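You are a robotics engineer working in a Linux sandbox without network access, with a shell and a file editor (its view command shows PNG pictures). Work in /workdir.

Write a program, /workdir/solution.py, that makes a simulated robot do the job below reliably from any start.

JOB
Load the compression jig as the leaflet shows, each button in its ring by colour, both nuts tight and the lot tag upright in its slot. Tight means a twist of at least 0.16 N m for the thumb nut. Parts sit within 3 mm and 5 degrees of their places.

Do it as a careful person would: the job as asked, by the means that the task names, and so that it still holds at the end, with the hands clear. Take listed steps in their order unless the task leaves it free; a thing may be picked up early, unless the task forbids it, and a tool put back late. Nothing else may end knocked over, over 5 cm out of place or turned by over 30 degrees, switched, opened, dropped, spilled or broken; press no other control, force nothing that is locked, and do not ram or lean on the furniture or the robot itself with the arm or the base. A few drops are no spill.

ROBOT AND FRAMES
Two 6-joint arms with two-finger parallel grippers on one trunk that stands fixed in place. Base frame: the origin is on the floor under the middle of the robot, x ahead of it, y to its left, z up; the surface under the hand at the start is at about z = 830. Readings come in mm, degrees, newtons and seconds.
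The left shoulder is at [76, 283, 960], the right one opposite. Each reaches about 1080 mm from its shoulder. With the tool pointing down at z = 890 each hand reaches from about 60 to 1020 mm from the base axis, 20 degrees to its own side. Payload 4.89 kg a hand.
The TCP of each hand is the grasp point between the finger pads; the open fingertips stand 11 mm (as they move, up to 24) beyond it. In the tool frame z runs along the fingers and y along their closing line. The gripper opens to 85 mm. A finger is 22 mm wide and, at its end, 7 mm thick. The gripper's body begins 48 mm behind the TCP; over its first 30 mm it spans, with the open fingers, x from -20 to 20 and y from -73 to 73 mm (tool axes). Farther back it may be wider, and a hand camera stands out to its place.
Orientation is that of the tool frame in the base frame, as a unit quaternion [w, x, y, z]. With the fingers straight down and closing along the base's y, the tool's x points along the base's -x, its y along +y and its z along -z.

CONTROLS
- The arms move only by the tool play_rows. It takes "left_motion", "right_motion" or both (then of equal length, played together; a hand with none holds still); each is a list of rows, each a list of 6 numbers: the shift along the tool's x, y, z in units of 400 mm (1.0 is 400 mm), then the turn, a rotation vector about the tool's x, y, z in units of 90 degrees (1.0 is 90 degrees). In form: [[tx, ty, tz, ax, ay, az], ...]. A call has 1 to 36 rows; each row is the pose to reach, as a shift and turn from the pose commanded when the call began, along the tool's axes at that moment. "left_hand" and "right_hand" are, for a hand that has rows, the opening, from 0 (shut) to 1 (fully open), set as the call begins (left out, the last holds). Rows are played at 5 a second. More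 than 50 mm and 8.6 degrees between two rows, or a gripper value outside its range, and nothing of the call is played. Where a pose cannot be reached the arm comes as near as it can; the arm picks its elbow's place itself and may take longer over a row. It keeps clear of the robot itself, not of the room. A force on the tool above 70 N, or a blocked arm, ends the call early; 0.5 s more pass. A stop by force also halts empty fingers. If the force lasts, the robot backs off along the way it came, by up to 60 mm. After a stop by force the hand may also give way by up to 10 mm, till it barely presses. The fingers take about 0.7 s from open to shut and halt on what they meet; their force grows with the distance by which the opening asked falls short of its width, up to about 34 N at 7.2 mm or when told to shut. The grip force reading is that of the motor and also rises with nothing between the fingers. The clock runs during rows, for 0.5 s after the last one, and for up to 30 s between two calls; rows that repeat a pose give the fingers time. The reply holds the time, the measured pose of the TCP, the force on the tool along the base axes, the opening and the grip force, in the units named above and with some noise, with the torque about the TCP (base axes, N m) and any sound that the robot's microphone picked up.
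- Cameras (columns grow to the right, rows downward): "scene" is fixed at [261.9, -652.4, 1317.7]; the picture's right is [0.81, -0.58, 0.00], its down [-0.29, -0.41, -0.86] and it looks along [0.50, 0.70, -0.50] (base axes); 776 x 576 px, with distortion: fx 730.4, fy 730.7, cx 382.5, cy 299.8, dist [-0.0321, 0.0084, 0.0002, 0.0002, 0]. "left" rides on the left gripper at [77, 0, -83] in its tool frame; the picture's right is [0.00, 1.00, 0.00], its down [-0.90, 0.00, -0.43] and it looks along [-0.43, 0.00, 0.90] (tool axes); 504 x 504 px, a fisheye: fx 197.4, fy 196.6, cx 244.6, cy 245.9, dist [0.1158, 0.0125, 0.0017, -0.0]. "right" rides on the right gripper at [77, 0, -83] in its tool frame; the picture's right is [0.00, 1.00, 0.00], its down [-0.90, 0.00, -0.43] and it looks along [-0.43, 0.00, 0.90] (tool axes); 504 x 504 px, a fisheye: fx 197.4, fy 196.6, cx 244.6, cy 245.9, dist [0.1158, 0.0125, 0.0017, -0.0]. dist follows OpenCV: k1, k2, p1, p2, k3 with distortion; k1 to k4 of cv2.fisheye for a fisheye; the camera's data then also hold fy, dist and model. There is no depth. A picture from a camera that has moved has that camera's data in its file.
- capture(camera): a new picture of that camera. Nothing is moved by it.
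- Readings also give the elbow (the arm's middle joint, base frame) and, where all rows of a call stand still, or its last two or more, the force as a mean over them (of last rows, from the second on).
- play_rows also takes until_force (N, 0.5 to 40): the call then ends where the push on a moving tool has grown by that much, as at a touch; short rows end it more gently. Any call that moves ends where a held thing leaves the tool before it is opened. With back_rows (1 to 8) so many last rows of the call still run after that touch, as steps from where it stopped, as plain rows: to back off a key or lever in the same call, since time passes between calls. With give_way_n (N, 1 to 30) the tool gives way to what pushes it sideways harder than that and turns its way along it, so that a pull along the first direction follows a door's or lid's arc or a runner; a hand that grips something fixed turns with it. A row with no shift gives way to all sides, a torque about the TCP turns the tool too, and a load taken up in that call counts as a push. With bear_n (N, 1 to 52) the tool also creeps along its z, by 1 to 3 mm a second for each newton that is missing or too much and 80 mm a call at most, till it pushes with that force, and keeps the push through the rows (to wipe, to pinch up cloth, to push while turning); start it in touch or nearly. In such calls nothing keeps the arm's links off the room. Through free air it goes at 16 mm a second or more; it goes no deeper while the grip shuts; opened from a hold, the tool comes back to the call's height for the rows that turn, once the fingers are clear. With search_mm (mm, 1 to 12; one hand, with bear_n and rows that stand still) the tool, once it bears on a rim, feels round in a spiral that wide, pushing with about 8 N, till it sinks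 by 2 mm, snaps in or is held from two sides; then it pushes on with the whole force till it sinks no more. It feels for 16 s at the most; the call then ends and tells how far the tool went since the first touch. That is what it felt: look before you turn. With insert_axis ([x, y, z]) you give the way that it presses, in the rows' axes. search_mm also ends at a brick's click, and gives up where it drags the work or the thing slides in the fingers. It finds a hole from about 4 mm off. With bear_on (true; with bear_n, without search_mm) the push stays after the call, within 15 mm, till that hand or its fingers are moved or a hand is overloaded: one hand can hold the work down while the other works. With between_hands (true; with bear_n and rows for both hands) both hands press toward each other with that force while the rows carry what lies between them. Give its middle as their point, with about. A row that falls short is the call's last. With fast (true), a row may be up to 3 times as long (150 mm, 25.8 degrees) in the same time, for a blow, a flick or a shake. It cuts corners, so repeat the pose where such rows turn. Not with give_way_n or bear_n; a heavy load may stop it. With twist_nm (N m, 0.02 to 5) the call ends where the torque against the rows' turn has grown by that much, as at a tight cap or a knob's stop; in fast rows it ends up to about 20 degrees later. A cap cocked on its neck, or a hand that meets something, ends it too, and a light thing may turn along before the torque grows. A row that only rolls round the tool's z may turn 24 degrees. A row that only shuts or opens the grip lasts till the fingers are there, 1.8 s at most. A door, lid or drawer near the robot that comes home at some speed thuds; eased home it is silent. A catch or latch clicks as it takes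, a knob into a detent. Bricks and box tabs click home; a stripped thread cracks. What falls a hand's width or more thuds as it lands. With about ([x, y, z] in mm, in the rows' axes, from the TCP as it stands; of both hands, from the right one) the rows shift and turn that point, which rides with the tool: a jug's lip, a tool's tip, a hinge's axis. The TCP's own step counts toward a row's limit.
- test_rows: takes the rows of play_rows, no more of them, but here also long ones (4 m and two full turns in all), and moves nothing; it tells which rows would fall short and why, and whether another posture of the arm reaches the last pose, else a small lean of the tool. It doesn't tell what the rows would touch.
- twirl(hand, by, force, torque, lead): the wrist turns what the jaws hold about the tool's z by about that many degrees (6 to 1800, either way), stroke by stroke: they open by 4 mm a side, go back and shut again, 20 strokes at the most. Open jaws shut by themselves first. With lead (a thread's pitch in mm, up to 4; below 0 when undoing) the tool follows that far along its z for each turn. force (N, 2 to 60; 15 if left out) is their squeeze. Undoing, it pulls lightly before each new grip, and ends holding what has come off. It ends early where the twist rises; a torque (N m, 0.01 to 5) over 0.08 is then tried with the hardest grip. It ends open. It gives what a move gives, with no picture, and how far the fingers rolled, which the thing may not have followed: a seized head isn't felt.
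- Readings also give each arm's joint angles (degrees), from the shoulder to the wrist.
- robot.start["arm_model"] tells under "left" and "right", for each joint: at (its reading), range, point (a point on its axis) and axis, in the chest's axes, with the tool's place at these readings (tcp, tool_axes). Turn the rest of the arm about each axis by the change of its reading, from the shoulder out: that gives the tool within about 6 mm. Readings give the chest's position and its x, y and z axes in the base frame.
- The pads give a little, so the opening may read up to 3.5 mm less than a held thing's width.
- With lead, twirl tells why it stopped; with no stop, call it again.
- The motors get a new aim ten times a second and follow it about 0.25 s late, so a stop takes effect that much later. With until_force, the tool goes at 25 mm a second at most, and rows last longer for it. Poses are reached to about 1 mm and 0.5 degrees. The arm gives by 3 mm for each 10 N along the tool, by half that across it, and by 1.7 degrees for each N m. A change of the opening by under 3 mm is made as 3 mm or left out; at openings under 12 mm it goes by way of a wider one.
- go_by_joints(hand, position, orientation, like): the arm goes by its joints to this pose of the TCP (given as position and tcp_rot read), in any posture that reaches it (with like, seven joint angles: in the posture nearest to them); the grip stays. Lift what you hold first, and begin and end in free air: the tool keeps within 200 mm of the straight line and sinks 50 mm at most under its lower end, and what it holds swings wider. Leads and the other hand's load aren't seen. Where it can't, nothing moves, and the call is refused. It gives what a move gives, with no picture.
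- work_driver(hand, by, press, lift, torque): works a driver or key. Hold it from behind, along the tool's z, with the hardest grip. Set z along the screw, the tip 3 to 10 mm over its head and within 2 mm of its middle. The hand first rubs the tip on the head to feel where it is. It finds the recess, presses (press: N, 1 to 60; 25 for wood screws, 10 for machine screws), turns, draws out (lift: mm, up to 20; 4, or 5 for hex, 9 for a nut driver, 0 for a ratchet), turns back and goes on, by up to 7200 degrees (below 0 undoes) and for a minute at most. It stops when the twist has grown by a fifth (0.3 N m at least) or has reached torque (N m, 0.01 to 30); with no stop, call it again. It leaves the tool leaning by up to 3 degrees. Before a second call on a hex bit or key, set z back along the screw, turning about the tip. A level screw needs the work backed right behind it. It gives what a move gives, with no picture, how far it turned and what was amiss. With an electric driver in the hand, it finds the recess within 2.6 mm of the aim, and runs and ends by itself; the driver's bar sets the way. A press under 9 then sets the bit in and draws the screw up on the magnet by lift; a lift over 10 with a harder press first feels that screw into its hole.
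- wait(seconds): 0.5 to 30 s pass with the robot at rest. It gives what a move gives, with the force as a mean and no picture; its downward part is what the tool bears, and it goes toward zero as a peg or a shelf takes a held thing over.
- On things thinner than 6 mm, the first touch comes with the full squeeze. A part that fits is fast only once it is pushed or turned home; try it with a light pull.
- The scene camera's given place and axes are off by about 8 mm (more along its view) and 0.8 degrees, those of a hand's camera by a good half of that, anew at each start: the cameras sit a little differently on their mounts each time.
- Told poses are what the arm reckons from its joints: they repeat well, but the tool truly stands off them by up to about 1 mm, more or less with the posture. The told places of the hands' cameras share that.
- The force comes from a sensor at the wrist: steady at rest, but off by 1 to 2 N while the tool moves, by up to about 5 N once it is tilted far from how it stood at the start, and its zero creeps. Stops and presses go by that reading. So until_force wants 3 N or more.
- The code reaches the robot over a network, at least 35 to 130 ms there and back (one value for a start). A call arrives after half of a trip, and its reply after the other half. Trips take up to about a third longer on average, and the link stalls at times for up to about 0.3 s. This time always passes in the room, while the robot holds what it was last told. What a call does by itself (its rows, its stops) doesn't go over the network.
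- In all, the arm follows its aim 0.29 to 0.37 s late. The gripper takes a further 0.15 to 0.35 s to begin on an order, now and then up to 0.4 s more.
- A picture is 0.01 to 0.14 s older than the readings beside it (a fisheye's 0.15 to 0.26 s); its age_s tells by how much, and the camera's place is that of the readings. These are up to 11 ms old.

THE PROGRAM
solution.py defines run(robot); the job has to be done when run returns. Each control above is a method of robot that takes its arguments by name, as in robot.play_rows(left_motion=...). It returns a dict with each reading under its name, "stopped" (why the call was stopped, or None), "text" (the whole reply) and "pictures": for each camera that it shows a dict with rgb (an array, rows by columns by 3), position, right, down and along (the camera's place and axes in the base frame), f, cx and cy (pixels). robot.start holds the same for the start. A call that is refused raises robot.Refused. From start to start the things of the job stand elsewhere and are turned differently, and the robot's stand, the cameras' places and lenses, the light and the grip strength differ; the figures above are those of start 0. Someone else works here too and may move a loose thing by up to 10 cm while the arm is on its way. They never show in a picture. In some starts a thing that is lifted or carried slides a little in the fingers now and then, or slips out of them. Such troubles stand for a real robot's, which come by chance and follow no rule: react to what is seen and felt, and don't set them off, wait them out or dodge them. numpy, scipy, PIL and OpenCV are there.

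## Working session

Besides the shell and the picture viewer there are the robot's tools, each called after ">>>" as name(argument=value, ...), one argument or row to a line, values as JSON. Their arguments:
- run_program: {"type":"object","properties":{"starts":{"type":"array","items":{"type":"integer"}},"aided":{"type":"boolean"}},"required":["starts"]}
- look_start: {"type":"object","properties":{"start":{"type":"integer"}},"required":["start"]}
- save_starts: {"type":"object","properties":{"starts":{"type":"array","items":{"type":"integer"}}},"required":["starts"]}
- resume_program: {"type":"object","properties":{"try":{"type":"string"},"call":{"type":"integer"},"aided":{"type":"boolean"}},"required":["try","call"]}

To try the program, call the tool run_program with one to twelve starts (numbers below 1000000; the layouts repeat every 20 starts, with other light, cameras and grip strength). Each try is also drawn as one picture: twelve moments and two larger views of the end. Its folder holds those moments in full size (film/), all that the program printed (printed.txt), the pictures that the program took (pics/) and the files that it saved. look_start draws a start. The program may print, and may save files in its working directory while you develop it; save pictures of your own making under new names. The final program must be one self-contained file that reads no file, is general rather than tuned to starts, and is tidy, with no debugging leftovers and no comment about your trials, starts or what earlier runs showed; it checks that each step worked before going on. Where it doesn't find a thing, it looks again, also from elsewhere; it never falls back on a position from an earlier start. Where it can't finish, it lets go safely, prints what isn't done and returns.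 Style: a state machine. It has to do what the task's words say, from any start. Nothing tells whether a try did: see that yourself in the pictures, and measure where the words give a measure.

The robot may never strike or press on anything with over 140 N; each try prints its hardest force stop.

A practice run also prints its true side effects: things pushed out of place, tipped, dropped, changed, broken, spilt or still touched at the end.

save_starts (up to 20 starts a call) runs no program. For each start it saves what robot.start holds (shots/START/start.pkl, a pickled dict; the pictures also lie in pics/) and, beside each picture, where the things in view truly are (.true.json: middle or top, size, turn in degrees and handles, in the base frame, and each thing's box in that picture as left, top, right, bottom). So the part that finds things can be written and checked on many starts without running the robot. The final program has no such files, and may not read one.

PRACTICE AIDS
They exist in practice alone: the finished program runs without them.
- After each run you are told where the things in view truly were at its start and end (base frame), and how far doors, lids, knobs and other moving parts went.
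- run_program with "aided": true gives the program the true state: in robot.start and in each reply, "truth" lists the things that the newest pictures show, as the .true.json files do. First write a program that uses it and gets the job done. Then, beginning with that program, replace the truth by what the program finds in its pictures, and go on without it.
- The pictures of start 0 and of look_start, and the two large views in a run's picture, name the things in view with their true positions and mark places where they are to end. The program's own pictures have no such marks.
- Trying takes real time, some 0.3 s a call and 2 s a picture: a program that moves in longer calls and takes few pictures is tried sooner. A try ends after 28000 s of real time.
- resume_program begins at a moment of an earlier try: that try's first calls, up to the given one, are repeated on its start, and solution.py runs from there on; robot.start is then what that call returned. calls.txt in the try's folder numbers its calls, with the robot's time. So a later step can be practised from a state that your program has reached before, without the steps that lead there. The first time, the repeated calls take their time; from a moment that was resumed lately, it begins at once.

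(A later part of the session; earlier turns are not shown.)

```bash
cd /workdir; cat dev/src/e_round.py dev/src/f_bench.py
```

```text
def resting_height(kind, lean):
    """How high a leaning round part's middle lies over what its low edge rests on."""
    return kind.width / 2 * np.sin(np.radians(lean)) + kind.rim / 2 * np.cos(np.radians(lean))


def resting_poses(kind, near, floors, tumbled=False):
    """Ways for a part to rest over a point: flat on a floor or leaning from the lowest.

    A round one that has tumbled may also stand on its edge, and a nut may lie upside down.
    """
    def about(z, R):
        return Pose(np.array([*near[:2], z]) + R[:, 2] * kind.rim / 2, R)

    if not kind.round:
        floors = [max(min(floors), TRAY)] if kind is TAG else floors
        return [Pose.level(*near[:2], floor + kind.height, yaw) for floor in floors for yaw in range(-90, 90, 6)]
    poses = [Pose.level(*near[:2], floor + kind.height) for floor in floors]
    poses += [about(min(floors) + resting_height(kind, lean), turn(heading(direction) * lean))
              for lean in (20, 32, 44) for direction in range(0, 360, 30)]
    if kind is NUT:
        poses += [about(floor + kind.rim / 2, turn((0, 180, 0))) for floor in floors]
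    elif tumbled:
        poses += [about(floor + kind.width / 2, turn(UP * yaw) @ turn((0, 90, 0)))
                  for floor in floors for yaw in range(0, 180, 15)]
    return poses


def fit_score(view, kind, pose):
    """How well the part's outline fits, from about 0 to 1."""
    outline = kind.outline_in(pose)
    directions = view.match(outline, pose, np.zeros((1, 3)))[0]
    return float(directions * (0.5 + 0.5 * support([view], outline, pose, within=0.5)))


def refine(views, kind, guess):
    """A guessed pose fitted to the views, keeping its way of resting.

    A leaning spacer is judged by the two best views of its face, which is a mirror when seen aslant.
    """
    def face_on(view):
        return unit(view.camera.p - guess.p) @ guess.R[:, 2]

    leaning = 1 < guess.tilt < STEEP
    if leaning and kind is SPACER:
        views = sorted(views, key=face_on)[-2:]
    swing = 8 if leaning or kind is FALLEN_TAG else 0.01
    play = (LOOSE, LOOSE, 0.2 + swing / 8, swing, swing, 0.01 if leaning else 10)
    pose = align(views, kind.outline_in(guess), guess, play, (2, 1.5, 1.5))
    scores = [fit_score(view, kind, pose) for view in views]
    score = (np.mean(scores) + min(scores)) / 2
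    if leaning:
        score *= min(1, max(map(face_on, views)) / 0.6) ** 2 * (13 < pose.tilt < 60)
    return Sighting(kind, pose, score)


def locate(views, kind, poses, within):
    """The part in the pose that fits best, from among these poses shifted a little."""
    guesses = best_guesses(views, kind, poses, level_grid((0, 0), within, within, 0).reshape(-1, 3))
    fits = [refine(views, kind, guess) for low, high in ((0, 1), (1, STEEP), (STEEP, 91))
            for guess in [guess for guess in guesses if low <= guess.tilt < high][:3]]
    return max(fits, key=lambda fit: fit.score + 0.02 * (fit.pose.tilt < 1) + 0.07 * fit.on_edge)


def locate_seated(views, kind, seat):
    """A part in or near its seat; a nut may stand high, a platen may lean and the tag may be cocked."""
    shifts = level_grid((0, 0), 8, 8, 0).reshape(-1, 3)
    shifts = np.vstack([shifts + z * UP for z in ((0, 3, 6, 9) if kind is NUT else (0,))])
    poses = [seat @ cocked(angle) for angle in range(-30, 31, 5)] if kind is TAG else [seat]
    guess = best_guesses(views, kind, poses, shifts)[0]
    swing = 0.01 if kind.round else 3
    play = (2, 2, 0.3 if kind in (SPACER, BUTTON) else 2, swing, swing, swing)
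    pose = align(views, kind.outline, guess, play, (2, 1.5, 1.5))
    if kind is TAG:  # its edges show only the turn in its own plane well
        along, _, up = pose.R[:, 2] @ seat.R
        pose = Pose(pose.p, seat.R @ turn((0, np.degrees(np.arctan2(along, up)), 0)))
    return Sighting(kind, pose, np.mean([fit_score(view, kind, pose) for view in views]))


def is_there(views, part, seat):
    """Whether what was fitted at a seat is the part, and not the seat's own ring or edges."""
    if part.kind is BUTTON:
        ring = align(views, RING, seat.shifted(-BUTTON.height * UP), (1, 1, 0.3, 0.01, 0.01, 0.01), (2, 1.5))
        if support(views, RING, ring) > 0.86:
            return False
    if part.kind is TAG and tag_share(views, part.pose, TAG_FACE) < 0.3:
        return False
    return part.score > (0.19 if part.kind is SPACER else 0.25)


def tag_yaws(jig):
    """The tool's yaws for two views along the slot and one across it."""
    return wrap(jig.yaw, 180) - 25, wrap(jig.yaw, 180) + 25, wrap(jig.yaw + 90, 180)


def sits_right(views, part, seat):
    """Whether a part is down in its seat; the slot sets the tag's place along it, but lets it lean."""
    if part.kind is PLATEN and support(views, PLATEN.outline, part.pose) < 0.6:
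        return False
    along, across, high = seat.local(part.pose.p)
    return np.hypot(0 if part.kind is TAG else along, across) < 2.2 and high < 3.5 and part.pose.tilt < 4


def hue_and_saturation(colours):
    hsv = cv2.cvtColor(np.array(colours, np.float32, ndmin=3), cv2.COLOR_RGB2HSV)
    return hsv[..., 0].squeeze(), hsv[..., 1].squeeze()


def face_colours(views, part):
    """The colour of a round part's top face in each view."""
    points = part.pose.apply(circle((part.kind.width + part.kind.bore) / 4, 24).points)
    return [np.median(view.colours(points), axis=0) for view in views]


def most_saturated(colours):
    return max(colours, key=lambda colour: hue_and_saturation(colour)[1])


def button_colour(views, button):
    """The name of the colour that is nearest to a button's; glare pales its top, but not its side."""
    colours = [min(face_colours(views, button), key=np.max)]
    side = circle(BUTTON.width / 2, 72, z=-BUTTON.height / 2, side=True)
    points, outward = button.pose.apply(side.points), side.facing[:, 0] @ button.pose.R.T
    lit = np.vstack([view.colours(points)[(outward * unit(view.camera.p - points)).sum(1) > 0.2]
                     for view in views])
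    if len(lit):
        colours.append(np.median(lit, axis=0))
    colour = most_saturated(colours) + 1
    return min(BUTTON_COLOURS, key=lambda name: np.linalg.norm(np.log(colour / colour[1] / BUTTON_COLOURS[name])))


def hollow(views, part):
    """Whether a view shows a dark hole well inside the part's top face."""
    inside = part.pose.apply(level_grid((0, 0), 9, 9, 0).reshape(-1, 3))
    inside = inside[np.linalg.norm(inside - part.pose.p, axis=1) < part.kind.width / 2 - 6]
    face = part.pose.apply(circle(part.kind.width / 2 - 2.5, 24).points)
    return min(view.colours(inside).sum(1).min() / np.median(view.colours(face).sum(1))
               for view in views) < 0.55


def identify_round(views, near, bench, kinds=(SPACER, BUTTON), within=9):
    """The round part near a point, if there is one; a button with a hole is a nut.

    Of a part on its edge only the size shows: it has to stand clear of other things, or be new since the survey.
    """
    found = max((locate(views, kind, bench.rests(kind, near), within) for kind in kinds),
                key=lambda sighting: sighting.score)
    around = clutter(views, found.middle + circle(found.kind.width / 2 + 9, 36).points[None])
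    if found.on_edge:
        spot = level_grid(found.middle, 5, 5, found.middle[2])
        new = np.mean(clutter(views, spot) - clutter(bench.views, spot)) > 0.25
        return found if found.score > 0.2 and (around.mean() < 0.33 or new) else None
    if found.kind is SPACER and not found.level and around.max() < 0.35:  # there is nothing to lean on
        found = locate(views, SPACER, [pose for pose in bench.rests(SPACER, near) if pose.tilt < 1], within)
    if found.kind is BUTTON and hollow(views, found):
        found = locate(views, NUT, bench.rests(NUT, near), within)
    if found.kind is BUTTON:
        found.colour = button_colour(views, found)
        return found if found.score > 0.35 else None
    hue, saturation = hue_and_saturation(most_saturated(face_colours(views, found)))
    metal = saturation > 0.3 and 25 < hue < 70 if found.kind is NUT else saturation < 0.3
    least = 0.3 if found.kind is NUT or found.level else 0.19
    return found if metal and found.score > least and hollow(views, found) else None


def tag_coloured(colours, hue_limit=26):
    hue, saturation = hue_and_saturation(colours)
    return (hue > 9) & (hue < hue_limit) & (saturation > 0.38)


def tag_share(views, pose, points, hue_limit=26):
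    """How much of the tag's colour shows at these points of its frame."""
    return float(np.mean([tag_coloured(view.colours(pose.apply(points)), hue_limit) for view in views]))


def identify_tag(views, near, bench, kind):
    """The tag near a point, standing or fallen: its outline fits, and its colour ends there."""
    tag = locate(views, kind, bench.rests(kind, near), 15)
    plain = TAG_FACE
    if kind is FALLEN_TAG:
        tag.pose = max(tag.pose, tag.pose @ HALF_TURN, key=lambda pose: lettering(views, pose))
        plain = level_grid((-12, 0), 6, 15, 0, 3).reshape(-1, 3)
    around = tag_share(views, tag.pose, circle(45, 36).points, hue_limit=50)
    return tag if tag.score > 0.3 and tag_share(views, tag.pose, plain) > 0.5 and around < 0.33 else None


def lettering(views, pose):
    """How much the white lettering pales the top half of a fallen tag in this pose."""
    points = pose.apply(level_grid((10, 0), 7, 14, 0).reshape(-1, 3))
    return np.mean([1 - hue_and_saturation(view.colours(points))[1] for view in views])


def likely_places(view, grid):
    """Where a view suggests a part on a level grid, as (strength, kind, point)."""
    edges = edge_field(view.plan(grid), 3.0) * view.shows(grid)[..., None].astype(np.float32)
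    places = []
    for kind in (SPACER, BUTTON):
        ring, angle = annulus(kind.width / 2, 1.2)
        response = (cv2.filter2D(edges[..., 0], -1, ring * np.cos(2 * angle))
                    + cv2.filter2D(edges[..., 1], -1, ring * np.sin(2 * angle)))
        places += [(response[r, c], kind, grid[r, c]) for r, c in peaks(response, 0.32, 10)]

    for kind, rise, size, least in ((TAG, 25, 3.5, 0.08), (FALLEN_TAG, -8, 6, 0.3)):
        coarse = grid[::2, ::2] + rise * UP
        tinted = (tag_coloured(view.colours(coarse)) & view.shows(coarse)).astype(np.float32)
        response = cv2.GaussianBlur(tinted, (0, 0), size) - cv2.GaussianBlur(tinted, (0, 0), 3 * size)
        places += [(response[r, c], kind, coarse[r, c]) for r, c in peaks(response, least, 10)]
    return places


def loose_parts(views, bench):
    """The round parts and the tag that two or more of these views agree on."""
    places = []
    for view in views:
        low = likely_places(view, level_grid(view.camera.p, 270, 270, TRAY + 5))
        high = likely_places(view, level_grid(bench.jig.p, 110, 110, bench.deck + 10))
        places += [(*place, view) for place in low if bench.spans(place[2])]
        places += [(*place, view) for place in high if bench.on_jig(place[2])]
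    found, tried = [], []
    for _, kind, point, view in sorted(places, key=lambda place: -place[0]):
        if any(k is kind and gap(point, p) < 9 for k, p in tried):
            continue
        if not any(k is kind and v is not view and gap(point, p) < 14 for _, k, p, v in places):
            continue
        tried.append((kind, point))
        showing = [v for v in views if v.shows(level_grid(point, 14, 14, point[2], 14)).all()]
        showing.sort(key=lambda v: gap(v.camera.p, point))
        showing = showing[:2] + [v for v in showing[2:3] if gap(v.camera.p, point) < 220]
        if len(showing) >= 2:
            found.append(identify_round(showing, point, bench, (kind,)) if kind.round
                         else identify_tag(showing, point, bench, kind))
    return distinct(filter(None, found), 14)


def clutter(views, points):
    """How rough the bench looks at the points; 1 where no view shows it."""
    total = count = 0
    for view in views:
        seen = view.shows(points) & (np.linalg.norm((points - view.camera.p)[..., :2], axis=-1) < 280)
        total = total + seen * sample(view.roughness, view.project(points))
        count = count + seen
    return np.where(count > 0, total / np.maximum(count, 1), 1.0)


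# --------------------------------------------------------------- the bench

class Bench:
    """What is known of the bench: the jig, the loose parts, and where there is room."""

    def __init__(self):
        self.views = []
        self.jig = None
        self.stock = []
        self.done = []
        self.tumbled = False
        self.front, self.back = 0.0, np.inf

    @property
    def deck(self):
        """The height of the topmost plate on the jig."""
        return max([BASE_TOP] + [step.floor + PLATEN.height for step in self.done if step.kind is PLATEN])

    def complete(self, step):
        self.done.append(step)
        self.tumbled = False

    def forget(self, part):
        """Strike out what was seen in this part's place; a small part may lie on a platen."""
        self.stock = [other for other in self.stock
                      if gap(other.middle, part.middle) > 12 or (other.kind is PLATEN) != (part.kind is PLATEN)]

    def note(self, parts):
        """Take parts into the stock, unless they are seated or far away."""
        seats = [(self.jig @ step.seat).p for step in self.done]
        for part in parts:
            self.forget(part)
            seated = any(np.linalg.norm(part.pose.p - seat) < 6 for seat in seats)
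            if not seated and self.spans(part.middle):
                self.stock.append(part)

    def measure(self):
        """Take the depth of the work area from the parts that were clearly seen."""
        clear = [part for part in self.stock if part.score > 0.5 and part.level]
        places = [part.middle[0] for part in clear] + [self.jig.p[0]]
        self.front, self.back = min(places), max(places)
        self.stock, stock = [], self.stock
        self.note(stock)

    def spans(self, point):
        """Whether a point is in or near the work area."""
        return self.front - 250 < point[0] < self.back + 120

    def floors_at(self, point):
        """The heights of what a part at this point may be lying on."""
        tops = [(Sighting(PLATEN, self.jig, 1), {self.deck, self.deck + BUTTON.height}),
                (Sighting(JIG, self.jig, 1), {BASE_TOP})]
        tops += [(part, {part.pose.p[2]}) for part in self.stock if part.kind is PLATEN]
        floors = set()
        for top, heights in tops:
            if top.overlaps(point):
                floors |= heights
            if top.overlaps(point, -6):
                return sorted(floors)
        return sorted(floors | {BENCH, TRAY})

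    def rests(self, kind, point):
        """The poses in which a part may rest over a point; a bare platen has nothing to lean on."""
        poses = resting_poses(kind, point, self.floors_at(point), self.tumbled)
        bare = any(part.kind is PLATEN and part.overlaps(point, -6) for part in self.stock)
        return [pose for pose in poses if not (bare and 1 < pose.tilt < STEEP)]

    def on_jig(self, point, margin=0.0):
        return Sighting(JIG, self.jig, 1).overlaps(point, margin)

    def astray(self, part):
        """Whether a part is in the way on the jig, or may roll off."""
        return part.on_edge or part.score > 0.3 and self.on_jig(part.middle)

    def buttons(self, floor):
        """The steps of the buttons that have been set on this floor."""
        return [step for step in self.done if step.kind is BUTTON and abs(step.floor - floor) < 1]

    def tall_things(self):
        """Points that the upper parts of the fingers have to stay away from."""
        posts = list(self.jig.apply([(-POST_X, 0, 0), (POST_X, 0, 0)]))
        return posts + [part.middle for part in self.stock if part.kind is TAG]

    def clear_spots(self, kind, near):
        """Level poses on the bare bench with room for a part and the fingers, the nearest first."""
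        spacing = 3
        grid = level_grid(((self.front + self.back) / 2, 0), (self.back - self.front) / 2 + 200, 620,
                          BENCH, spacing)
        taken = cv2.blur(clutter(self.views, grid), (3, 3)) > 0.25
        for thing in self.stock + [Sighting(JIG, self.jig, 1)]:
            x, y, _ = np.moveaxis(abs(thing.pose.local(grid)), 2, 0)
            margin = 40 if thing.kind is JIG else 8
            taken |= (x < thing.kind.length / 2 + margin) & (y < thing.kind.width / 2 + margin)
        room = np.ones(((kind.length + 50) // spacing, (kind.width + 50) // spacing), np.uint8)
        free = cv2.dilate(taken.astype(np.uint8), room) == 0
        free &= (grid[..., 0] > self.jig.p[0] - 260) & (grid[..., 0] < self.back - 60) & (abs(grid[..., 1]) < 520)
        spots = sorted(grid[::3, ::3][free[::3, ::3]], key=lambda spot: gap(spot, near))
        return [Pose.level(*spot[:2], BENCH + kind.height, 90) for spot in spots]


# ------------------------------------------------------------------ grasps

LEANS = {TAG: (0, -12, 12, -24, 24, -34, 34, -42, 42), PLATEN: (0, -8, 8, -15, 15, -22, 22)}
FACE_TO_FACE = 80  # the tilt of both tools as they pass an upturned nut; level wrists would lock


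def grasp_pose(part, yaw, aside=0.0, lean=0.0):
    """The tool's pose that has the fingers at their depth on either side of a part."""
    kind = part.kind
    on_bench = (part.level or part.on_edge) and part.middle[2] - resting_height(kind, part.pose.tilt) < BENCH + 7
    lowest = (BENCH if on_bench or kind is FALLEN_TAG else TRAY) + 1.0
    lowest += FINGER_WIDTH / 2 * np.sin(np.radians(abs(lean)))
    tips = max(part.middle[2] + kind.rim / 2 - kind.depth, lowest)
    tool = Pose.downward(*(part.middle + aside * heading(yaw))[:2], tips, yaw)
    return tool @ Pose(R=turn((0, lean, 0))) @ Pose((0, 0, -finger_reach(kind.width)))


def plain_hold(kind):
    """The pose in the tool's frame of an upright part that is taken from straight above."""
    return Pose.downward(0, 0, finger_reach(kind.width) - kind.depth)


def grasp_opening(kind):
    return kind.width + 14


def both_ways(yaw):
    """The yaws along this line that the wrist can take with the camera not at the back."""
    yaw = wrap(yaw, 180)
    return [way for way in (yaw, yaw - np.copysign(180, yaw)) if abs(way) < YAW_LIMIT]


def grasp_cost(part, grasp, views, bench):
    """How much seems to be in the way of the fingers, and how far off the part's diameter they close."""
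    inner, outer = part.kind.width / 2 + 5, grasp_opening(part.kind) / 2 + 11
    pad = level_grid((0, (inner + outer) / 2), FINGER_WIDTH / 2 + 1, (outer - inner) / 2, 0, 2)
    under_tool = Pose.level(*grasp.p[:2], part.middle[2] - 2, grasp.yaw)
    cost = np.mean(clutter(views, under_tool.apply(np.vstack([pad, -pad]))) ** 2)
    for x, y, _ in under_tool.local(bench.tall_things()):
        cost += abs(x) < 22 and 8 < abs(y) < 75
    corners = under_tool.apply([(x, y, 0) for x in (-12, 12) for y in (3 - outer, outer - 3)])
    cost += max(max(bench.floors_at(corner)) for corner in corners) > max(part.middle[2], TRAY)
    askew = abs(grasp.R[:, 1] @ part.pose.R[:, 2])
    return cost + 0.4 * askew + 0.01 * abs(grasp.yaw) / 90 + 0.004 * gap(grasp.p, part.middle)


def grasps(part, views, bench):
    """The ways to take a part, the best first; a leaning tool reaches farther."""
    kind = part.kind
    if kind is FALLEN_TAG:
        return [grasp_pose(part, yaw, aside) for aside in (0, 7, -7, 14, -14) for yaw in both_ways(part.pose.yaw)]
    if not kind.round:
        return [grasp_pose(part, yaw, lean=lean) for lean in LEANS[kind] for yaw in both_ways(part.pose.yaw)]
    if part.level:
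        ways = list(itertools.product(range(-90, 91, 10), (0,) if kind is NUT else (0, -3, 3)))
    else:
        x, y, _ = part.pose.R[:, 2]
        offsets = (itertools.product(range(-90, 90, 15), (0, 4, -4, 8, -8)) if part.on_edge
                   else ((0, 0), (15, 0), (-15, 0), (0, 4), (0, -4)))
        ways = [(yaw, aside) for swing, aside in offsets for yaw in both_ways(np.degrees(np.arctan2(y, x)) + swing)]
    if part.level or part.on_edge:
        ways.sort(key=lambda way: grasp_cost(part, grasp_pose(part, *way), views, bench))
    leans = (2 * (90 - FACE_TO_FACE),) if part.upturned else (0, -14, -25)
    return [grasp_pose(part, *way, lean) for lean in leans for way in ways]


def in_tool(tool, part, level=False):
    """A part's pose in the tool's frame; a round part takes the tool's yaw."""
    R = part.pose.R
    if part.kind.round:
        axis = UP if level else R[:, 2]
        along = unit(np.cross(tool.R[:, 1], axis))
        R = np.c_[along, np.cross(axis, along), axis]
    return tool.inverse() @ Pose(part.pose.p, R)


def locate_held(view, kind, expected):
    """A held part that may have slid down or turned between the pads; expected is in the tool's frame.

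    A button's turn is left out: its plain outline doesn't tell it, and it drops flat anyway.
    """
    tool = view.tool
    pivot = Pose((0, 0, finger_reach(kind.width) - kind.depth / 2))
    slides = np.arange(-2, kind.depth, 0.5)
    guesses = []
    for angle in (0,) if kind is BUTTON else range(-40, 41, 8) if kind.round else range(-12, 13, 3):
        pose = tool @ pivot @ Pose(R=turn((0, angle, 0))) @ pivot.inverse() @ expected
        scores = view.match(kind.outline, pose, -np.outer(slides, UP)) - 0.01 * abs(slides) - 0.005 * abs(angle)
        guesses.append((scores.max(), pose.shifted(-slides[scores.argmax()] * UP)))
    guess = max(guesses, key=lambda option: option[0])[1]
    swing = 0.01 if kind is BUTTON else 2
    play = (0.2, 0.2, 0.5, swing, swing, 0.01) if kind.round else (LOOSE, LOOSE, 2, swing, swing, swing)
    pose = align([view], kind.outline, guess, play, (2, 1.5, 1.5))
    return Sighting(kind, pose, fit_score(view, kind, pose))
```

```bash
cd /workdir; cat dev/src/g_hand.py; sed -n 1,230p dev/src/h_job.py
```

```text
# ------------------------------------------------------------------- hands

class Setback(Exception):
    """A step has not gone as planned."""


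OVERHEAD = BENCH + 136
LOOKOUT = BENCH + 210
ROW_LIMIT = 36
TOUCH = 4.0

# The arm: both long links stretched, the wrist's sideways offset, its link, and the tool.
ARM_SPAN, WRIST_ASIDE, WRIST_LINK, TOOL_LENGTH = 817.0, 127.0, 100.0, 242.0


class Hand:
    """One arm with its gripper and its camera."""

    def __init__(self, robot, name):
        self.robot = robot
        self.name = name
        self.side = 1 if name == "left" else -1
        self.reading = robot.start
        self.shoulder = np.add(robot.start["chest position"], robot.start["arm_model"][name]["point"][0])
        self.eye = Eye(self.pose, robot.start["pictures"][name])

    def read(self, name):
        return self.reading[f"{self.name}_{name}"]

    @property
    def pose(self):
        w, x, y, z = self.read("tcp_rot")
        return Pose(self.read("position"), Rotation.from_quat([x, y, z, w]).as_matrix())

    @property
    def opening(self):
        return float(self.read("grip_width"))

    def grips(self, kind, on_edge=False):
        """Whether such a part may be between the fingers, if perhaps askew; one on its edge also by its faces."""
        return self.opening > (kind.height - 1.2 if on_edge else max(1, kind.width - 8))

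    def holds(self, kind):
        """Whether the fingers stand as far apart as such a part is wide."""
        return self.grips(kind) and -3.5 < self.opening - kind.width < 2.5

    def spare_reach(self, pose):
        """By how much the arm could stretch farther than this pose needs."""
        wrist = pose.apply((0, 0, -TOOL_LENGTH)) - self.shoulder
        outward = unit(wrist * (1, 1, 0))
        link = unit(np.array([-pose.R[2, 2], pose.R[:, 2] @ outward]))
        ahead = np.sqrt(max(gap(wrist, (0, 0)) ** 2 - WRIST_ASIDE ** 2, 0))
        return ARM_SPAN - np.linalg.norm((ahead, wrist[2]) - WRIST_LINK * link)

    def reaches(self, pose):
        return self.spare_reach(pose) > 6

    def nearest(self, pose):
        """The pose, leaning outward and then drawn back as far as it is out of reach."""
        outward = unit((pose.p - self.shoulder) * (1, 1, 0))
        while not self.reaches(pose):
            lean = np.cross(outward, UP) * (pose.tilt < 40)
            pose = pose.nudged(np.r_[-outward, lean])
        return pose

    def play(self, poses, opening=None, **options):
        """Run through the poses; gives whether a touch that was asked for ended that."""
        steps = [self.pose.inverse() @ pose for pose in poses]
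        options[f"{self.name}_motion"] = [
            [*(step.p / 400), *(Rotation.from_matrix(step.R).as_rotvec(degrees=True) / 90)] for step in steps]
        if opening is not None:
            options[f"{self.name}_hand"] = float(np.clip(opening / 85, 0, 1))
        self.reading = self.robot.play_rows(**options)
        stopped = self.reading["stopped"]
        if stopped and "as was asked" not in stopped and "search_mm" not in options:
            raise Setback(stopped)
        return bool(stopped)

    def move(self, goal, opening=None, settle=1, **options):
        """Go straight to the goal, easing in and out."""
        start = self.pose
        twist = start.twist_to(goal)
        count = int(1.5 * max(np.linalg.norm(twist[:3]) / 45, np.linalg.norm(twist[3:]) / 8.2)) + 1
        if count + settle > ROW_LIMIT:
            return (self.move(start.nudged(twist / 2), opening, 0, **options)
                    or self.move(goal, None, settle, **options))
        shares = np.arange(1, count + 1) / count
        poses = [start.nudged(twist * s * s * (3 - 2 * s)) for s in shares]
        return self.play(poses + [goal] * settle, opening, **options)

    def feel(self, goal, settle=1):
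        """Go slowly to the goal; gives whether a touch came first."""
        return self.move(goal, settle=settle, until_force=TOUCH)

    def rise(self, z):
        if self.pose.p[2] < z - 2:
            self.move(self.nearest(self.pose.at_height(z)), settle=0)

    def travel(self, goal, opening=None, settle=3):
        """Rise to the goal's height or the clear one, and go across to the goal."""
        self.rise(min(goal.p[2], OVERHEAD))
        if abs(goal.yaw - self.pose.yaw) > 150:
            self.move(Pose.downward(*(self.pose.p + goal.p) / 2, (self.pose.yaw + goal.yaw) / 2), settle=0)
        self.move(self.nearest(goal), opening, settle)

    def park(self):
        home = Pose.downward(430, 400 * self.side, LOOKOUT + 40)
        if gap(self.pose.p, home.p) > 10:
            self.travel(home, settle=0)

    def grip(self, opening):
        self.play([self.pose] * 3, opening)

    def press(self, force, **options):
        """Push straight down until nothing gives, then take the push off."""
        rows = 2 if "search_mm" in options else 30
        self.play([self.pose] * rows, bear_n=force, insert_axis=list(-UP @ self.pose.R), **options)
        if "search_mm" not in options:
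            self.move(self.pose.shifted(0.25 * force * UP))

    def pinch(self):
        """Shut the fingers with their tips on the surface."""
        self.play([self.pose] * 8, bear_n=3)
        self.play([self.pose] * 6, 0, bear_n=3)

    def catch_thread(self):
        """Press the held nut onto its post and turn it; gives whether it then resists a pull."""
        self.play([self.pose] * 8, bear_n=5, give_way_n=2)
        self.play([self.pose @ Pose.level(0, 0, 0, angle) for angle in (15, 30, 45, 60)], bear_n=5)
        resting = self.pose
        self.move(resting.shifted(6 * UP), settle=2, until_force=8)
        caught = self.pose.p[2] < resting.p[2] + 2
        if caught:
            self.play([self.pose] * 8, bear_n=5, give_way_n=2)
        return caught

    def twirl(self, by):
        """Turn the nut between the fingers, on or off; gives whether it has come tight, or off."""
        self.reading = self.robot.twirl(hand=self.name, by=by, force=20, torque=NUT_TORQUE * (1 + (by < 0)),
                                        lead=float(np.copysign(THREAD_PITCH, by)))
        return ("torque asked for" if by > 0 else "come off") in (self.reading["stopped"] or "")

    def look(self):
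        picture = self.robot.capture(camera=self.name)["pictures"][self.name]
        return View(self.eye, picture, self.pose.p, self.opening)

    def look_from(self, point, z, yaw, opening=85):
        self.travel(Pose.downward(point[0], point[1], z, yaw), opening)
        return self.look()

    def look_around(self, point, yaws):
        """Close views of a point from several sides, the nearest side first."""
        ordered = sorted(yaws, reverse=self.pose.yaw > np.mean(yaws))
        return [self.look_from(point, OVERHEAD, yaw) for yaw in ordered]


@dataclass
class Plan:
    """A hand, its grasp for a part, and whether that grasp leads on to the seat."""
    hand: Hand
    grasp: Pose
    direct: bool


# ----------------------------------------------------------------- the job

class State(Enum):
    SURVEY = auto()
    NEXT = auto()
    FIND = auto()
    SEARCH = auto()
    PICK = auto()
    SET_ASIDE = auto()
    HAND_OVER = auto()
    CARRY = auto()
    FIT = auto()
    TIGHTEN = auto()
    REGRIP = auto()
    UNSCREW = auto()
    CHECK = auto()
    RECOVER = auto()
    FINISH = auto()
    DONE = auto()


# How often one step may enter a state before the job is given up.
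PATIENCE = {State.SURVEY: 3, State.FIND: 40, State.SEARCH: 6, State.PICK: 12, State.CARRY: 14,
            State.REGRIP: 5, State.UNSCREW: 3, State.CHECK: 14, State.RECOVER: 14}


class Job:
    """The state machine; each state is the method of its name and gives the next state."""

    def __init__(self, robot):
        self.robot = robot
        self.hands = [Hand(robot, "left"), Hand(robot, "right")]
        self.hand = self.hands[0]
        self.bench = Bench()
        self.steps = leaflet()
        self.visits = Counter()
        self.step = None
        self.part = None      # the sighting of the part in work
        self.views = []       # the close views of that part
        self.blocked = []     # grasps that have failed on it
        self.held = None      # its pose in the tool's frame, while it is held
        self.lost_at = None   # where a part was last known to be

    def run(self):
        state = State.SURVEY
        while state is not State.DONE:
            self.visits[self.step, state] += 1
            if self.visits[self.step, state] > PATIENCE.get(state, np.inf):
                print(f"{self.step or 'survey'}: giving up at {state.name}")
                state = State.FINISH
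            try:
                state = getattr(self, state.name.lower())()
            except (Setback, self.robot.Refused) as setback:
                print(f"{self.step or 'survey'}: {setback}")
                state = State.RECOVER

    # The states.

    def survey(self):
        """Look over the bench, calibrate both cameras and take stock."""
        bench = self.bench
        bench.views, ringed = [], []
        for hand in self.hands:
            views, seen = self.sweep(self.use(hand), 50 * (self.visits[None, State.SURVEY] - 1))
            bench.views += views
            ringed += seen
        ringed = sorted(distinct(ringed, 40), key=lambda part: (part.kind is PLATEN, part.middle[0]))
        for hand in reversed(self.hands):
            for part in ringed:
                wanted = not hand.eye.calibrated or part.kind is JIG and bench.jig is None
                if wanted and hand.reaches(Pose.downward(*part.middle[:2], POST_TOP + 40)):
                    self.calibrate_on(self.use(hand), part)
            if not hand.eye.calibrated:
                raise Setback(f"the {hand.name} camera could not be calibrated")
        if bench.jig is None:
            raise Setback("the jig was not found")
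        self.take_stock(bench.views)
        bench.measure()
        return State.NEXT

    def next(self):
        to_do = [step for step in self.steps if step not in self.bench.done]
        if not to_do:
            return State.FINISH
        self.step = to_do[0]
        self.blocked = []
        return State.FIND

    def find(self):
        """Take a close look at the most promising sighting of the part that is needed."""
        bench = self.bench
        plans = [(part, self.plan(part, self.hands)) for part in bench.stock if self.needed(part)]
        plans = [(part, plan) for part, plan in plans if plan]
        if not plans:
            return State.SEARCH
        guess, plan = max(plans, key=lambda entry: entry[0].score + 0.2 * entry[1].direct + bench.astray(entry[0]))
        plain = guess.score > 0.45 and guess.level
        yaws = self.two_sides(State.FIND, 50) if plain else (-90, -30, 30, 90)
        self.views = self.use(plan.hand).look_around(guess.middle, yaws)
        bench.forget(guess)
        self.part = self.identify(self.views, guess)
        if self.part is None or self.part.score < 0.21:
            if guess.score > 0.3:
                self.lost_at = guess.middle
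            return State.FIND
        bench.note([self.part])
        ready = self.part in bench.stock and self.needed(self.part) and self.plan(self.part, [self.hand])
        return State.PICK if ready else State.FIND

    def search(self):
        """Look again for what is missing: first where it was lost, then everywhere, each time from new places."""
        self.bench.tumbled = True
        if self.lost_at is None:
            for hand in self.hands:
                views, _ = self.sweep(self.use(hand), 55 * self.visits[self.step, State.SEARCH] % 160 - 40)
                self.take_stock(views)
        else:
            hand = self.use(self.nearest_hands(self.lost_at)[0])
            x, y = min(self.lost_at[0], self.bench.back - 40), self.lost_at[1]
            self.lost_at = None
            self.take_stock([hand.look_from((x + dx, y + dy), LOOKOUT - 30, yaw) for dx, dy, yaw in (
                (-60, -10, 90), (40, -10, 90), (40, 0, 0), (40, 10, -90), (-60, 10, -90))])
        return State.NEXT

    def pick(self):
        """Come down over the part and take it."""
        hand, part = self.hand, self.part
        grasp = self.plan(part, [hand]).grasp
        hand.travel(grasp.at_height(OVERHEAD), grasp_opening(part.kind), settle=1)
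        self.blocked.append(grasp)
        hand.feel(grasp, settle=2)
        short = np.linalg.norm(hand.pose.p - grasp.p) > 2.8
        depth = -part.pose.local(hand.pose.apply((0, 0, finger_reach(hand.opening))))[2]
        if short and (part.kind is not PLATEN or depth < 3):
            raise Setback("something is in the way of the fingers")
        self.bench.forget(part)
        self.held = in_tool(hand.pose, part)
        self.held.p[1] = 0.0
        if short or part.kind is FALLEN_TAG:
            hand.pinch()
        else:
            hand.grip(0)
        if not hand.grips(part.kind, part.on_edge):
            raise Setback("the part is not between the fingers")
        if not self.lift():
            return State.CHECK
        self.blocked = []
        square = hand.holds(part.kind) and (part.level or part.kind in (PLATEN, TAG))
        if not (square and self.direct(hand, part, self.held)):
            return State.SET_ASIDE
        return State.HAND_OVER if part.kind is FALLEN_TAG or part.upturned else State.CARRY

    def set_aside(self):
        """Put the held part down, to be taken afresh: flat, and where both hands can get it."""
        hand, kind = self.hand, self.part.kind
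        spot = self.part.pose if kind in (PLATEN, TAG) else self.resting_place(kind)
        if kind.round:
            lean = wrap(np.degrees(np.arctan2(self.held.R[0, 2], -self.held.R[2, 2])), 180)
            most = 35 if abs(lean) > 55 else 25
            tool = Pose.downward(0, 0, 0) @ Pose(R=turn((0, np.clip(lean, -most, most), 0)))
            goal = tool.shifted(spot.p - UP * kind.rim / 2 - (tool @ self.held).apply((0, 0, -kind.rim / 2)))
        else:
            ways = (spot,) if kind is FALLEN_TAG else (spot, spot @ HALF_TURN)
            goal = min((way @ self.held.inverse() for way in ways),
                       key=lambda pose: abs(wrap(pose.yaw - hand.pose.yaw)))
        hand.travel(goal.at_height(self.carrying_height()), settle=0)
        if not hand.feel(goal.shifted(-8 * UP)):
            raise Setback("the part has not touched down")
        self.let_go()
        self.bench.note([Sighting(kind, spot, 1, self.part.colour)])
        return State.FIND

    def hand_over(self):
        """Pass a fallen tag or an upturned nut to the other hand, which takes it by its top."""
        giver, taker, kind = self.hand, self.partner(self.hand), self.step.kind
        spot = self.resting_place(kind)
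        meeting = np.array([max(self.bench.front + 60, 520), 0, BENCH + 210])
        lean = (FACE_TO_FACE if kind is NUT else 45) * taker.side
        top = self.held.apply((FALLEN_TAG.length / 2, 0, -1)) if kind is TAG else self.held.p
        offer = Pose(meeting, turn((lean, 0, 0))) @ Pose.downward(0, 0, 0, 90 * taker.side) @ Pose(-top)
        take = Pose(meeting, turn((-lean, 0, 0))) @ plain_hold(kind).inverse()
        back = Pose((0, 0, -70))
        giver.travel(Pose.downward(*offer.p, 90 * taker.side), settle=0)
        giver.move(offer, settle=3)
        taker.travel(Pose.downward(*(take @ back).p), grasp_opening(kind), settle=0)
        taker.move(take @ back, settle=3)
        taker.feel(take.shifted(giver.pose.apply(top) - meeting), settle=2)
        taker.grip(0)
        if taker.holds(kind):
            self.hand, self.part, self.held = taker, Sighting(kind, spot, 1), plain_hold(kind)
        self.partner(self.hand).grip(55)
        for hand in (taker, giver):
            hand.move(hand.pose @ back, settle=0)
        for hand, yaw in ((taker, 0), (giver, 90 * taker.side)):
            hand.move(Pose.downward(*hand.pose.p, yaw), settle=0)
        self.use(self.hand)
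        return State.CARRY if self.hand is taker and self.seating(taker, self.held) else State.SET_ASIDE

    def carry(self):
        """Bring the part over its seat, and see how it is held and where the jig is."""
        hand, kind = self.hand, self.part.kind
        over = self.seating(hand, self.held).at_height(self.carrying_height())
        if kind is PLATEN:  # straight over the jig it would hide it
            over = over @ Pose((0, np.copysign(30, over.local(hand.shoulder)[1]), 0))
        hand.travel(over)
        view = hand.look()
        if kind is not TAG:
            seen = locate_held(view, kind, self.held)
            self.held = in_tool(view.tool, seen, level=seen.pose.tilt < 12)
            if seen.pose.tilt >= 12:
                return State.SET_ASIDE
        if not self.track_jig([view]):
            self.relocate_jig()
        return State.FIT if hand.holds(kind) and self.seating(hand, self.held) else State.SET_ASIDE

    def fit(self):
        """Lower the part into its seat; where it meets a rim, let it find its way in."""
        hand, step = self.hand, self.step
        goal = self.seating(hand, self.held)
        rim = {BUTTON: step.floor, TAG: SLOT_TOP}.get(step.kind, POST_TOP) - step.floor
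        home = NUT_TRAVEL if step.kind is NUT else 0.0
        hand.move(goal.at_height(self.carrying_height()))
        if step.kind is TAG:
            self.lead_in(goal)
        hand.feel(goal.shifted(-9 * UP))
        for options, over in (({"give_way_n": 3}, home), ({"search_mm": 4}, rim - 4), ({"give_way_n": 3}, home)):
            if step.kind is not BUTTON and max(over, home) + 1.5 < hand.pose.p[2] - goal.p[2] < rim + 10:
                hand.press(8, **options)
                hand.feel(hand.pose.at_height(goal.p[2] - 9))
        short, aside = hand.pose.p[2] - goal.p[2] - home, gap(hand.pose.p, goal.p)
```

```bash
cd /workdir; sed -n 231,520p dev/src/h_job.py
```

```text
        if not (-7 if step.kind is NUT else -10) < short < (10 if step.kind is TAG else 7) or aside > 5:
            raise Setback(f"the part stops {short:.0f} mm over its seat and {aside:.0f} mm beside it")
        if step.kind is NUT:
            if not hand.catch_thread():
                raise Setback("the nut has not caught its thread")
            self.held = None
            return State.TIGHTEN
        felt = step.kind is SPACER and hand.holds(SPACER) and abs(short) < 3  # the post must be in its bore
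        self.let_go()
        if felt:
            self.bench.complete(step)
        return State.NEXT if felt else State.CHECK

    def tighten(self):
        """Run the nut down its post until it takes the full twist."""
        hand = self.hand
        post = hand.pose.p
        for _ in range(5):
            if hand.twirl(720) or not hand.grips(NUT):
                hand.rise(OVERHEAD)
                return State.CHECK
            hand.move(Pose.downward(*post[:2], hand.pose.p[2]))
        print(f"{self.step}: it does not come tight")
        return State.UNSCREW

    def regrip(self):
        """Go back to a nut that stands high on its post: to run it down, or failing that to take it off."""
        grasp = grasp_pose(self.part, 0)
        self.hand.travel(grasp.at_height(OVERHEAD), grasp_opening(NUT))
        self.hand.feel(grasp)
        return State.TIGHTEN if self.visits[self.step, State.REGRIP] % 2 else State.UNSCREW

    def unscrew(self):
        """Take the nut between the fingers off its post, to be put on afresh."""
        hand = self.hand
        post = hand.pose.p
        for _ in range(5):
            if hand.twirl(-720):
                self.held = plain_hold(NUT)
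                return State.RECOVER
            hand.move(Pose.downward(*post[:2], hand.pose.p[2]))
        print(f"{self.step}: it does not come off")
        return State.FINISH

    def check(self):
        """See that the part sits where it belongs, and that the buttons beside it still do."""
        bench, step = self.bench, self.step
        yaws = tag_yaws(bench.jig) if step.kind is TAG else self.two_sides(State.CHECK, 40)
        views = self.hand.look_around(bench.jig.p if step.kind is BUTTON else (bench.jig @ step.seat).p, yaws)
        if not self.track_jig(views) and self.relocate_jig() > 5:
            return State.CHECK
        bench.complete(step)
        following = State.NEXT
        to_see = bench.buttons(step.floor) if step.kind is BUTTON else [step]
        while to_see:
            other = to_see.pop()
            seat = bench.jig @ other.seat
            seen = locate_seated(views, other.kind, seat)
            there = is_there(views, seen, seat)
            if there and sits_right(views, seen, seat):
                continue
            print(f"{other}: it does not sit right")
            bench.done.remove(other)
            if not there:
                self.lost_at, following = seat.p, State.SEARCH
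                to_see += bench.buttons(other.floor - BUTTON.height) if other.kind is PLATEN else []
            elif other.kind is NUT:
                self.part, following = seen, State.REGRIP
            else:
                bench.note([Sighting(other.kind, seen.pose, 1, other.colour)])
        return following

    def recover(self):
        """Get the hand clear, with or without its part, and look for a part that has got away."""
        hand = self.hand
        if self.step is None:
            hand.rise(LOOKOUT)
            return State.SURVEY
        if self.held is None:
            hand.rise(OVERHEAD)
            return State.FIND
        hand.grip(0)
        if not hand.grips(self.part.kind, self.part.on_edge):
            self.let_go()  # the fingers may have shut on something else
            if self.bench.on_jig(hand.pose.p, 20):
                return State.CHECK
            self.lost_at = hand.pose.p
            return State.SEARCH
        self.use(hand)
        if not self.lift():
            return State.CHECK
        upright = self.part.kind is self.step.kind and self.part.level and not self.part.upturned
        again = self.visits[self.step, State.RECOVER] % 2 and upright and self.seating(hand, self.held)
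        return State.CARRY if again else State.SET_ASIDE

    def finish(self):
        """Put down what is still held, get the hands clear and tell what is left undone."""
        actions = [self.set_aside] if self.held is not None else []
        for action in actions + [hand.park for hand in self.hands]:
            try:
                action()
            except (Setback, self.robot.Refused) as setback:
                print(f"While clearing away: {setback}")
        for step in self.steps:
            if step not in self.bench.done:
                print(f"Not done: {step}")
        return State.DONE

    # Looking.

    def two_sides(self, state, spread):
        """The yaws for a pair of views; they change each time a state is repeated, as a glare may spoil one."""
        middle = (-30, 0, 30)[self.visits[self.step, state] % 3]
        return middle - spread, middle + spread

    def sweep(self, hand, offset):
        """Views over this hand's half of the bench, and the jig and platens in them."""
        views, ringed = [], []
        rows, places = [500, 690], [470, 310, 150, -10]
        for x in rows:
            for y in places:
                views.append(hand.look_from((x, hand.side * (y + offset)), LOOKOUT, -90 * hand.side))
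                ringed += ringed_parts(views[-1])
            places.reverse()
            farthest = max((part.middle[0] for part in ringed), default=0)
            if len(rows) == 2 and x == rows[-1] and farthest > x + 70:
                rows.append(farthest - 10)
        return views, ringed

    def calibrate_on(self, hand, part):
        x, y, _ = part.middle
        views = [hand.look_from((x + dx, y + dy), OVERHEAD + dz, yaw) for dx, dy, dz, yaw in (
            (0, 0, 0, -85), (0, 0, 0, 0), (0, 0, 0, 85), (-40, 40, 40, 30), (-40, -40, -20, -30))]
        top = BASE_TOP if part.kind is JIG else TRAY + 16
        pose = calibrate(views, part.kind, Pose.level(x, y, top, part.pose.yaw))
        if pose and part.kind is JIG:
            self.bench.jig = face_slot(views, pose)

    def take_stock(self, views):
        bench = self.bench
        ringed = distinct([part for view in views for part in ringed_parts(view)], 40)
        bench.note(part for part in ringed if part.kind is PLATEN and gap(part.middle, bench.jig.p) > 10)
        bench.note(loose_parts(views, bench))

    def identify(self, views, guess):
        """What these views show at the place of an earlier sighting."""
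        if guess.kind is PLATEN:
            pose = align(views, PLATEN.outline, guess.pose, (LOOSE, LOOSE, 10, 3, 3, LOOSE), (5, 3, 2, 1.5))
            score = min(support([view], PLATEN.outline, pose) for view in views)
            return Sighting(PLATEN, pose, score) if score > 0.72 else None
        slot = self.bench.jig @ self.steps[-1].seat
        if guess.kind is TAG and gap(guess.middle, slot.p) < 20:
            tag = locate_seated(views, TAG, slot)
            return tag if is_there(views, tag, slot) else None
        if guess.kind.round:
            return identify_round(views, guess.middle, self.bench, within=12)
        return identify_tag(views, guess.middle, self.bench, guess.kind)

    def track_jig(self, views):
        """Whether the jig still stands where it did; several views also follow its creep."""
        bench = self.bench
        for view in views:
            if self.step.floor > BASE_TOP or self.step.kind is TAG:
                view.cover(bench.jig.at_height(max(self.step.floor, POST_TOP - 12)), PLATEN)
            if self.held is not None:
                view.cover(view.tool @ self.held, self.part.kind)
        shifts = level_grid((0, 0), 30, 30, 0, 1.5).reshape(-1, 3)
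        scores = np.mean([view.match(LOADED_JIG.outline, bench.jig, shifts) for view in views], axis=0)
        there = scores.max() > 0.45 and np.linalg.norm(shifts[scores.argmax()]) < 2.5
        if there and len(views) > 1:
            bench.jig = align(views, LOADED_JIG.outline, bench.jig, (0.3, 0.3, 0.01, 0.01, 0.01, 0.2), (2, 1.5))
        for view in views:
            view.covers.clear()
        return there

    def relocate_jig(self):
        """Look at the jig from both sides, past what the hand holds; gives how far it has been moved."""
        before = self.bench.jig
        opening = 85 if self.held is None else None
        views = [self.hand.look_from(before.p + (0, y, 0), LOOKOUT - 30, 0, opening) for y in (-130, 130)]
        if not self.track_jig(views):
            places = level_grid((0, 0), 100, 100, 0, 20).reshape(-1, 3)
            poses = [before @ Pose.level(*place, yaw) for place in places for yaw in range(-40, 41, 4)]
            self.bench.jig = locate(views, LOADED_JIG, poses, 10).pose.at_height(BASE_TOP)
            if not self.track_jig(views):
                self.bench.jig = before
                raise Setback("the jig is not to be seen")
        return gap(before.p, self.bench.jig.p)

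    # Planning and handling.

    def partner(self, hand):
        return self.hands[1 - self.hands.index(hand)]

    def use(self, hand):
        """Work with this hand, the other one being out of its way."""
        self.partner(hand).park()
        self.hand = hand
        return hand

    def nearest_hands(self, point):
        return sorted(self.hands, key=lambda hand: gap(hand.shoulder, point))

    def needed(self, part):
        """Whether it is the step's part, or stands so steeply that it has to be laid flat to tell."""
        steep = part.pose.tilt > 50 and part.score > 0.21
        return steep or (part.kind.name, part.colour) == (self.step.kind.name, self.step.colour)

    def carrying_height(self):
        """The TCP's height at which the held part clears the jig."""
        return POST_TOP + 16 + self.part.kind.height + self.held.p[2]

    def seating(self, hand, held):
        """The tool's pose that has a part held like this in its seat, if the hand gets there."""
        if self.step.kind.round and held.tilt > 12:
            return None
        seat = self.bench.jig @ self.step.seat
        seats = [Pose(seat.p)] if self.step.kind is NUT else [seat, seat @ HALF_TURN]
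        poses = [seat @ held.inverse() for seat in seats]
        lift = (POST_TOP + 16 - self.step.floor) * UP
        poses = [pose for pose in poses if abs(pose.yaw) < YAW_LIMIT and hand.reaches(pose.shifted(lift))]
        return min(poses, key=lambda pose: abs(pose.yaw), default=None)

    def direct(self, hand, part, held):
        """Whether a part that is held like this gets to its seat without being put down."""
        if part.kind is FALLEN_TAG:
            return held.R[0, 0] < 0 and self.seating(self.partner(hand), plain_hold(TAG)) is not None
        return part.upturned or self.seating(hand, held) is not None

    def plan(self, part, hands):
        """How one of these hands can take a part, if possible in a direct way."""
        options = [grasp for grasp in grasps(part, self.views, self.bench)
                   if not any(gap(grasp.p, failed.p) < 2 and abs(wrap(grasp.yaw - failed.yaw, 180)) < 12
                              for failed in self.blocked)]
        hands = [hand for hand in self.nearest_hands(part.middle) if hand in hands]
        able = [(hand, grasp) for grasp in options for hand in hands if hand.reaches(grasp.shifted(30 * UP))]
        for hand, grasp in able:
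            if self.direct(hand, part, in_tool(grasp, part, level=True)):
                return Plan(hand, grasp, True)
        return Plan(*able[0], False) if able else None

    def resting_place(self, kind):
        """A clear spot for a part near the hand, if possible in reach of the other hand too."""
        spots = self.bench.clear_spots(kind, self.hand.pose.p)
        for hands in (self.hands, [self.hand]):
            for spot in spots:
                if all(hand.spare_reach(Pose.downward(*spot.p[:2], OVERHEAD)) > 30 for hand in hands):
                    return spot
        raise Setback("there is no room to lay the part down")

    def lead_in(self, goal):
        """Put one corner of the tag into the slot, bring it to the slot's end, and stand the tag up there."""
        def tool(along, high, angle, slid=0.0):
            offset = Pose((along, 0, high + slid))
            return goal @ self.held @ offset @ cocked(angle, slid) @ self.held.inverse()

        hand = self.hand
        end = min((-1, 1), key=lambda end: tool(0, 0, 10 * end).tilt + 90 * (not hand.reaches(tool(0, 30, 10 * end))))
        hand.move(tool(-4 * end, 30, 10 * end), settle=0)
        dipped = tool(-4 * end, 8, 10 * end)
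        slid = hand.pose.p[2] - dipped.p[2] + 2 if hand.feel(dipped) else 0.0
        path = ((-4, 10), (-1, 10), (1.6, 10), (1.6, 10), (1.8, 7), (2, 4), (2.3, 1), (2.3, 1), (0, 0), (0, 0))
        hand.play([tool(along * end, 8, angle * end, slid) for along, angle in path])

    def lift(self):
        """Raise the held part; gives whether it came. What is stuck on the jig is left there."""
        hand, height = self.hand, self.carrying_height()
        if self.bench.on_jig(hand.pose.p) and hand.pose.p[2] < height - 5:
            if hand.move(hand.pose.at_height(height), until_force=10):
                self.let_go()
                return False
        hand.rise(height)
        return True

    def let_go(self):
        hand = self.hand
        hand.grip(self.part.kind.width + 11)
        self.held = None
        hand.rise(OVERHEAD)


def run(robot):
    Job(robot).run()
```

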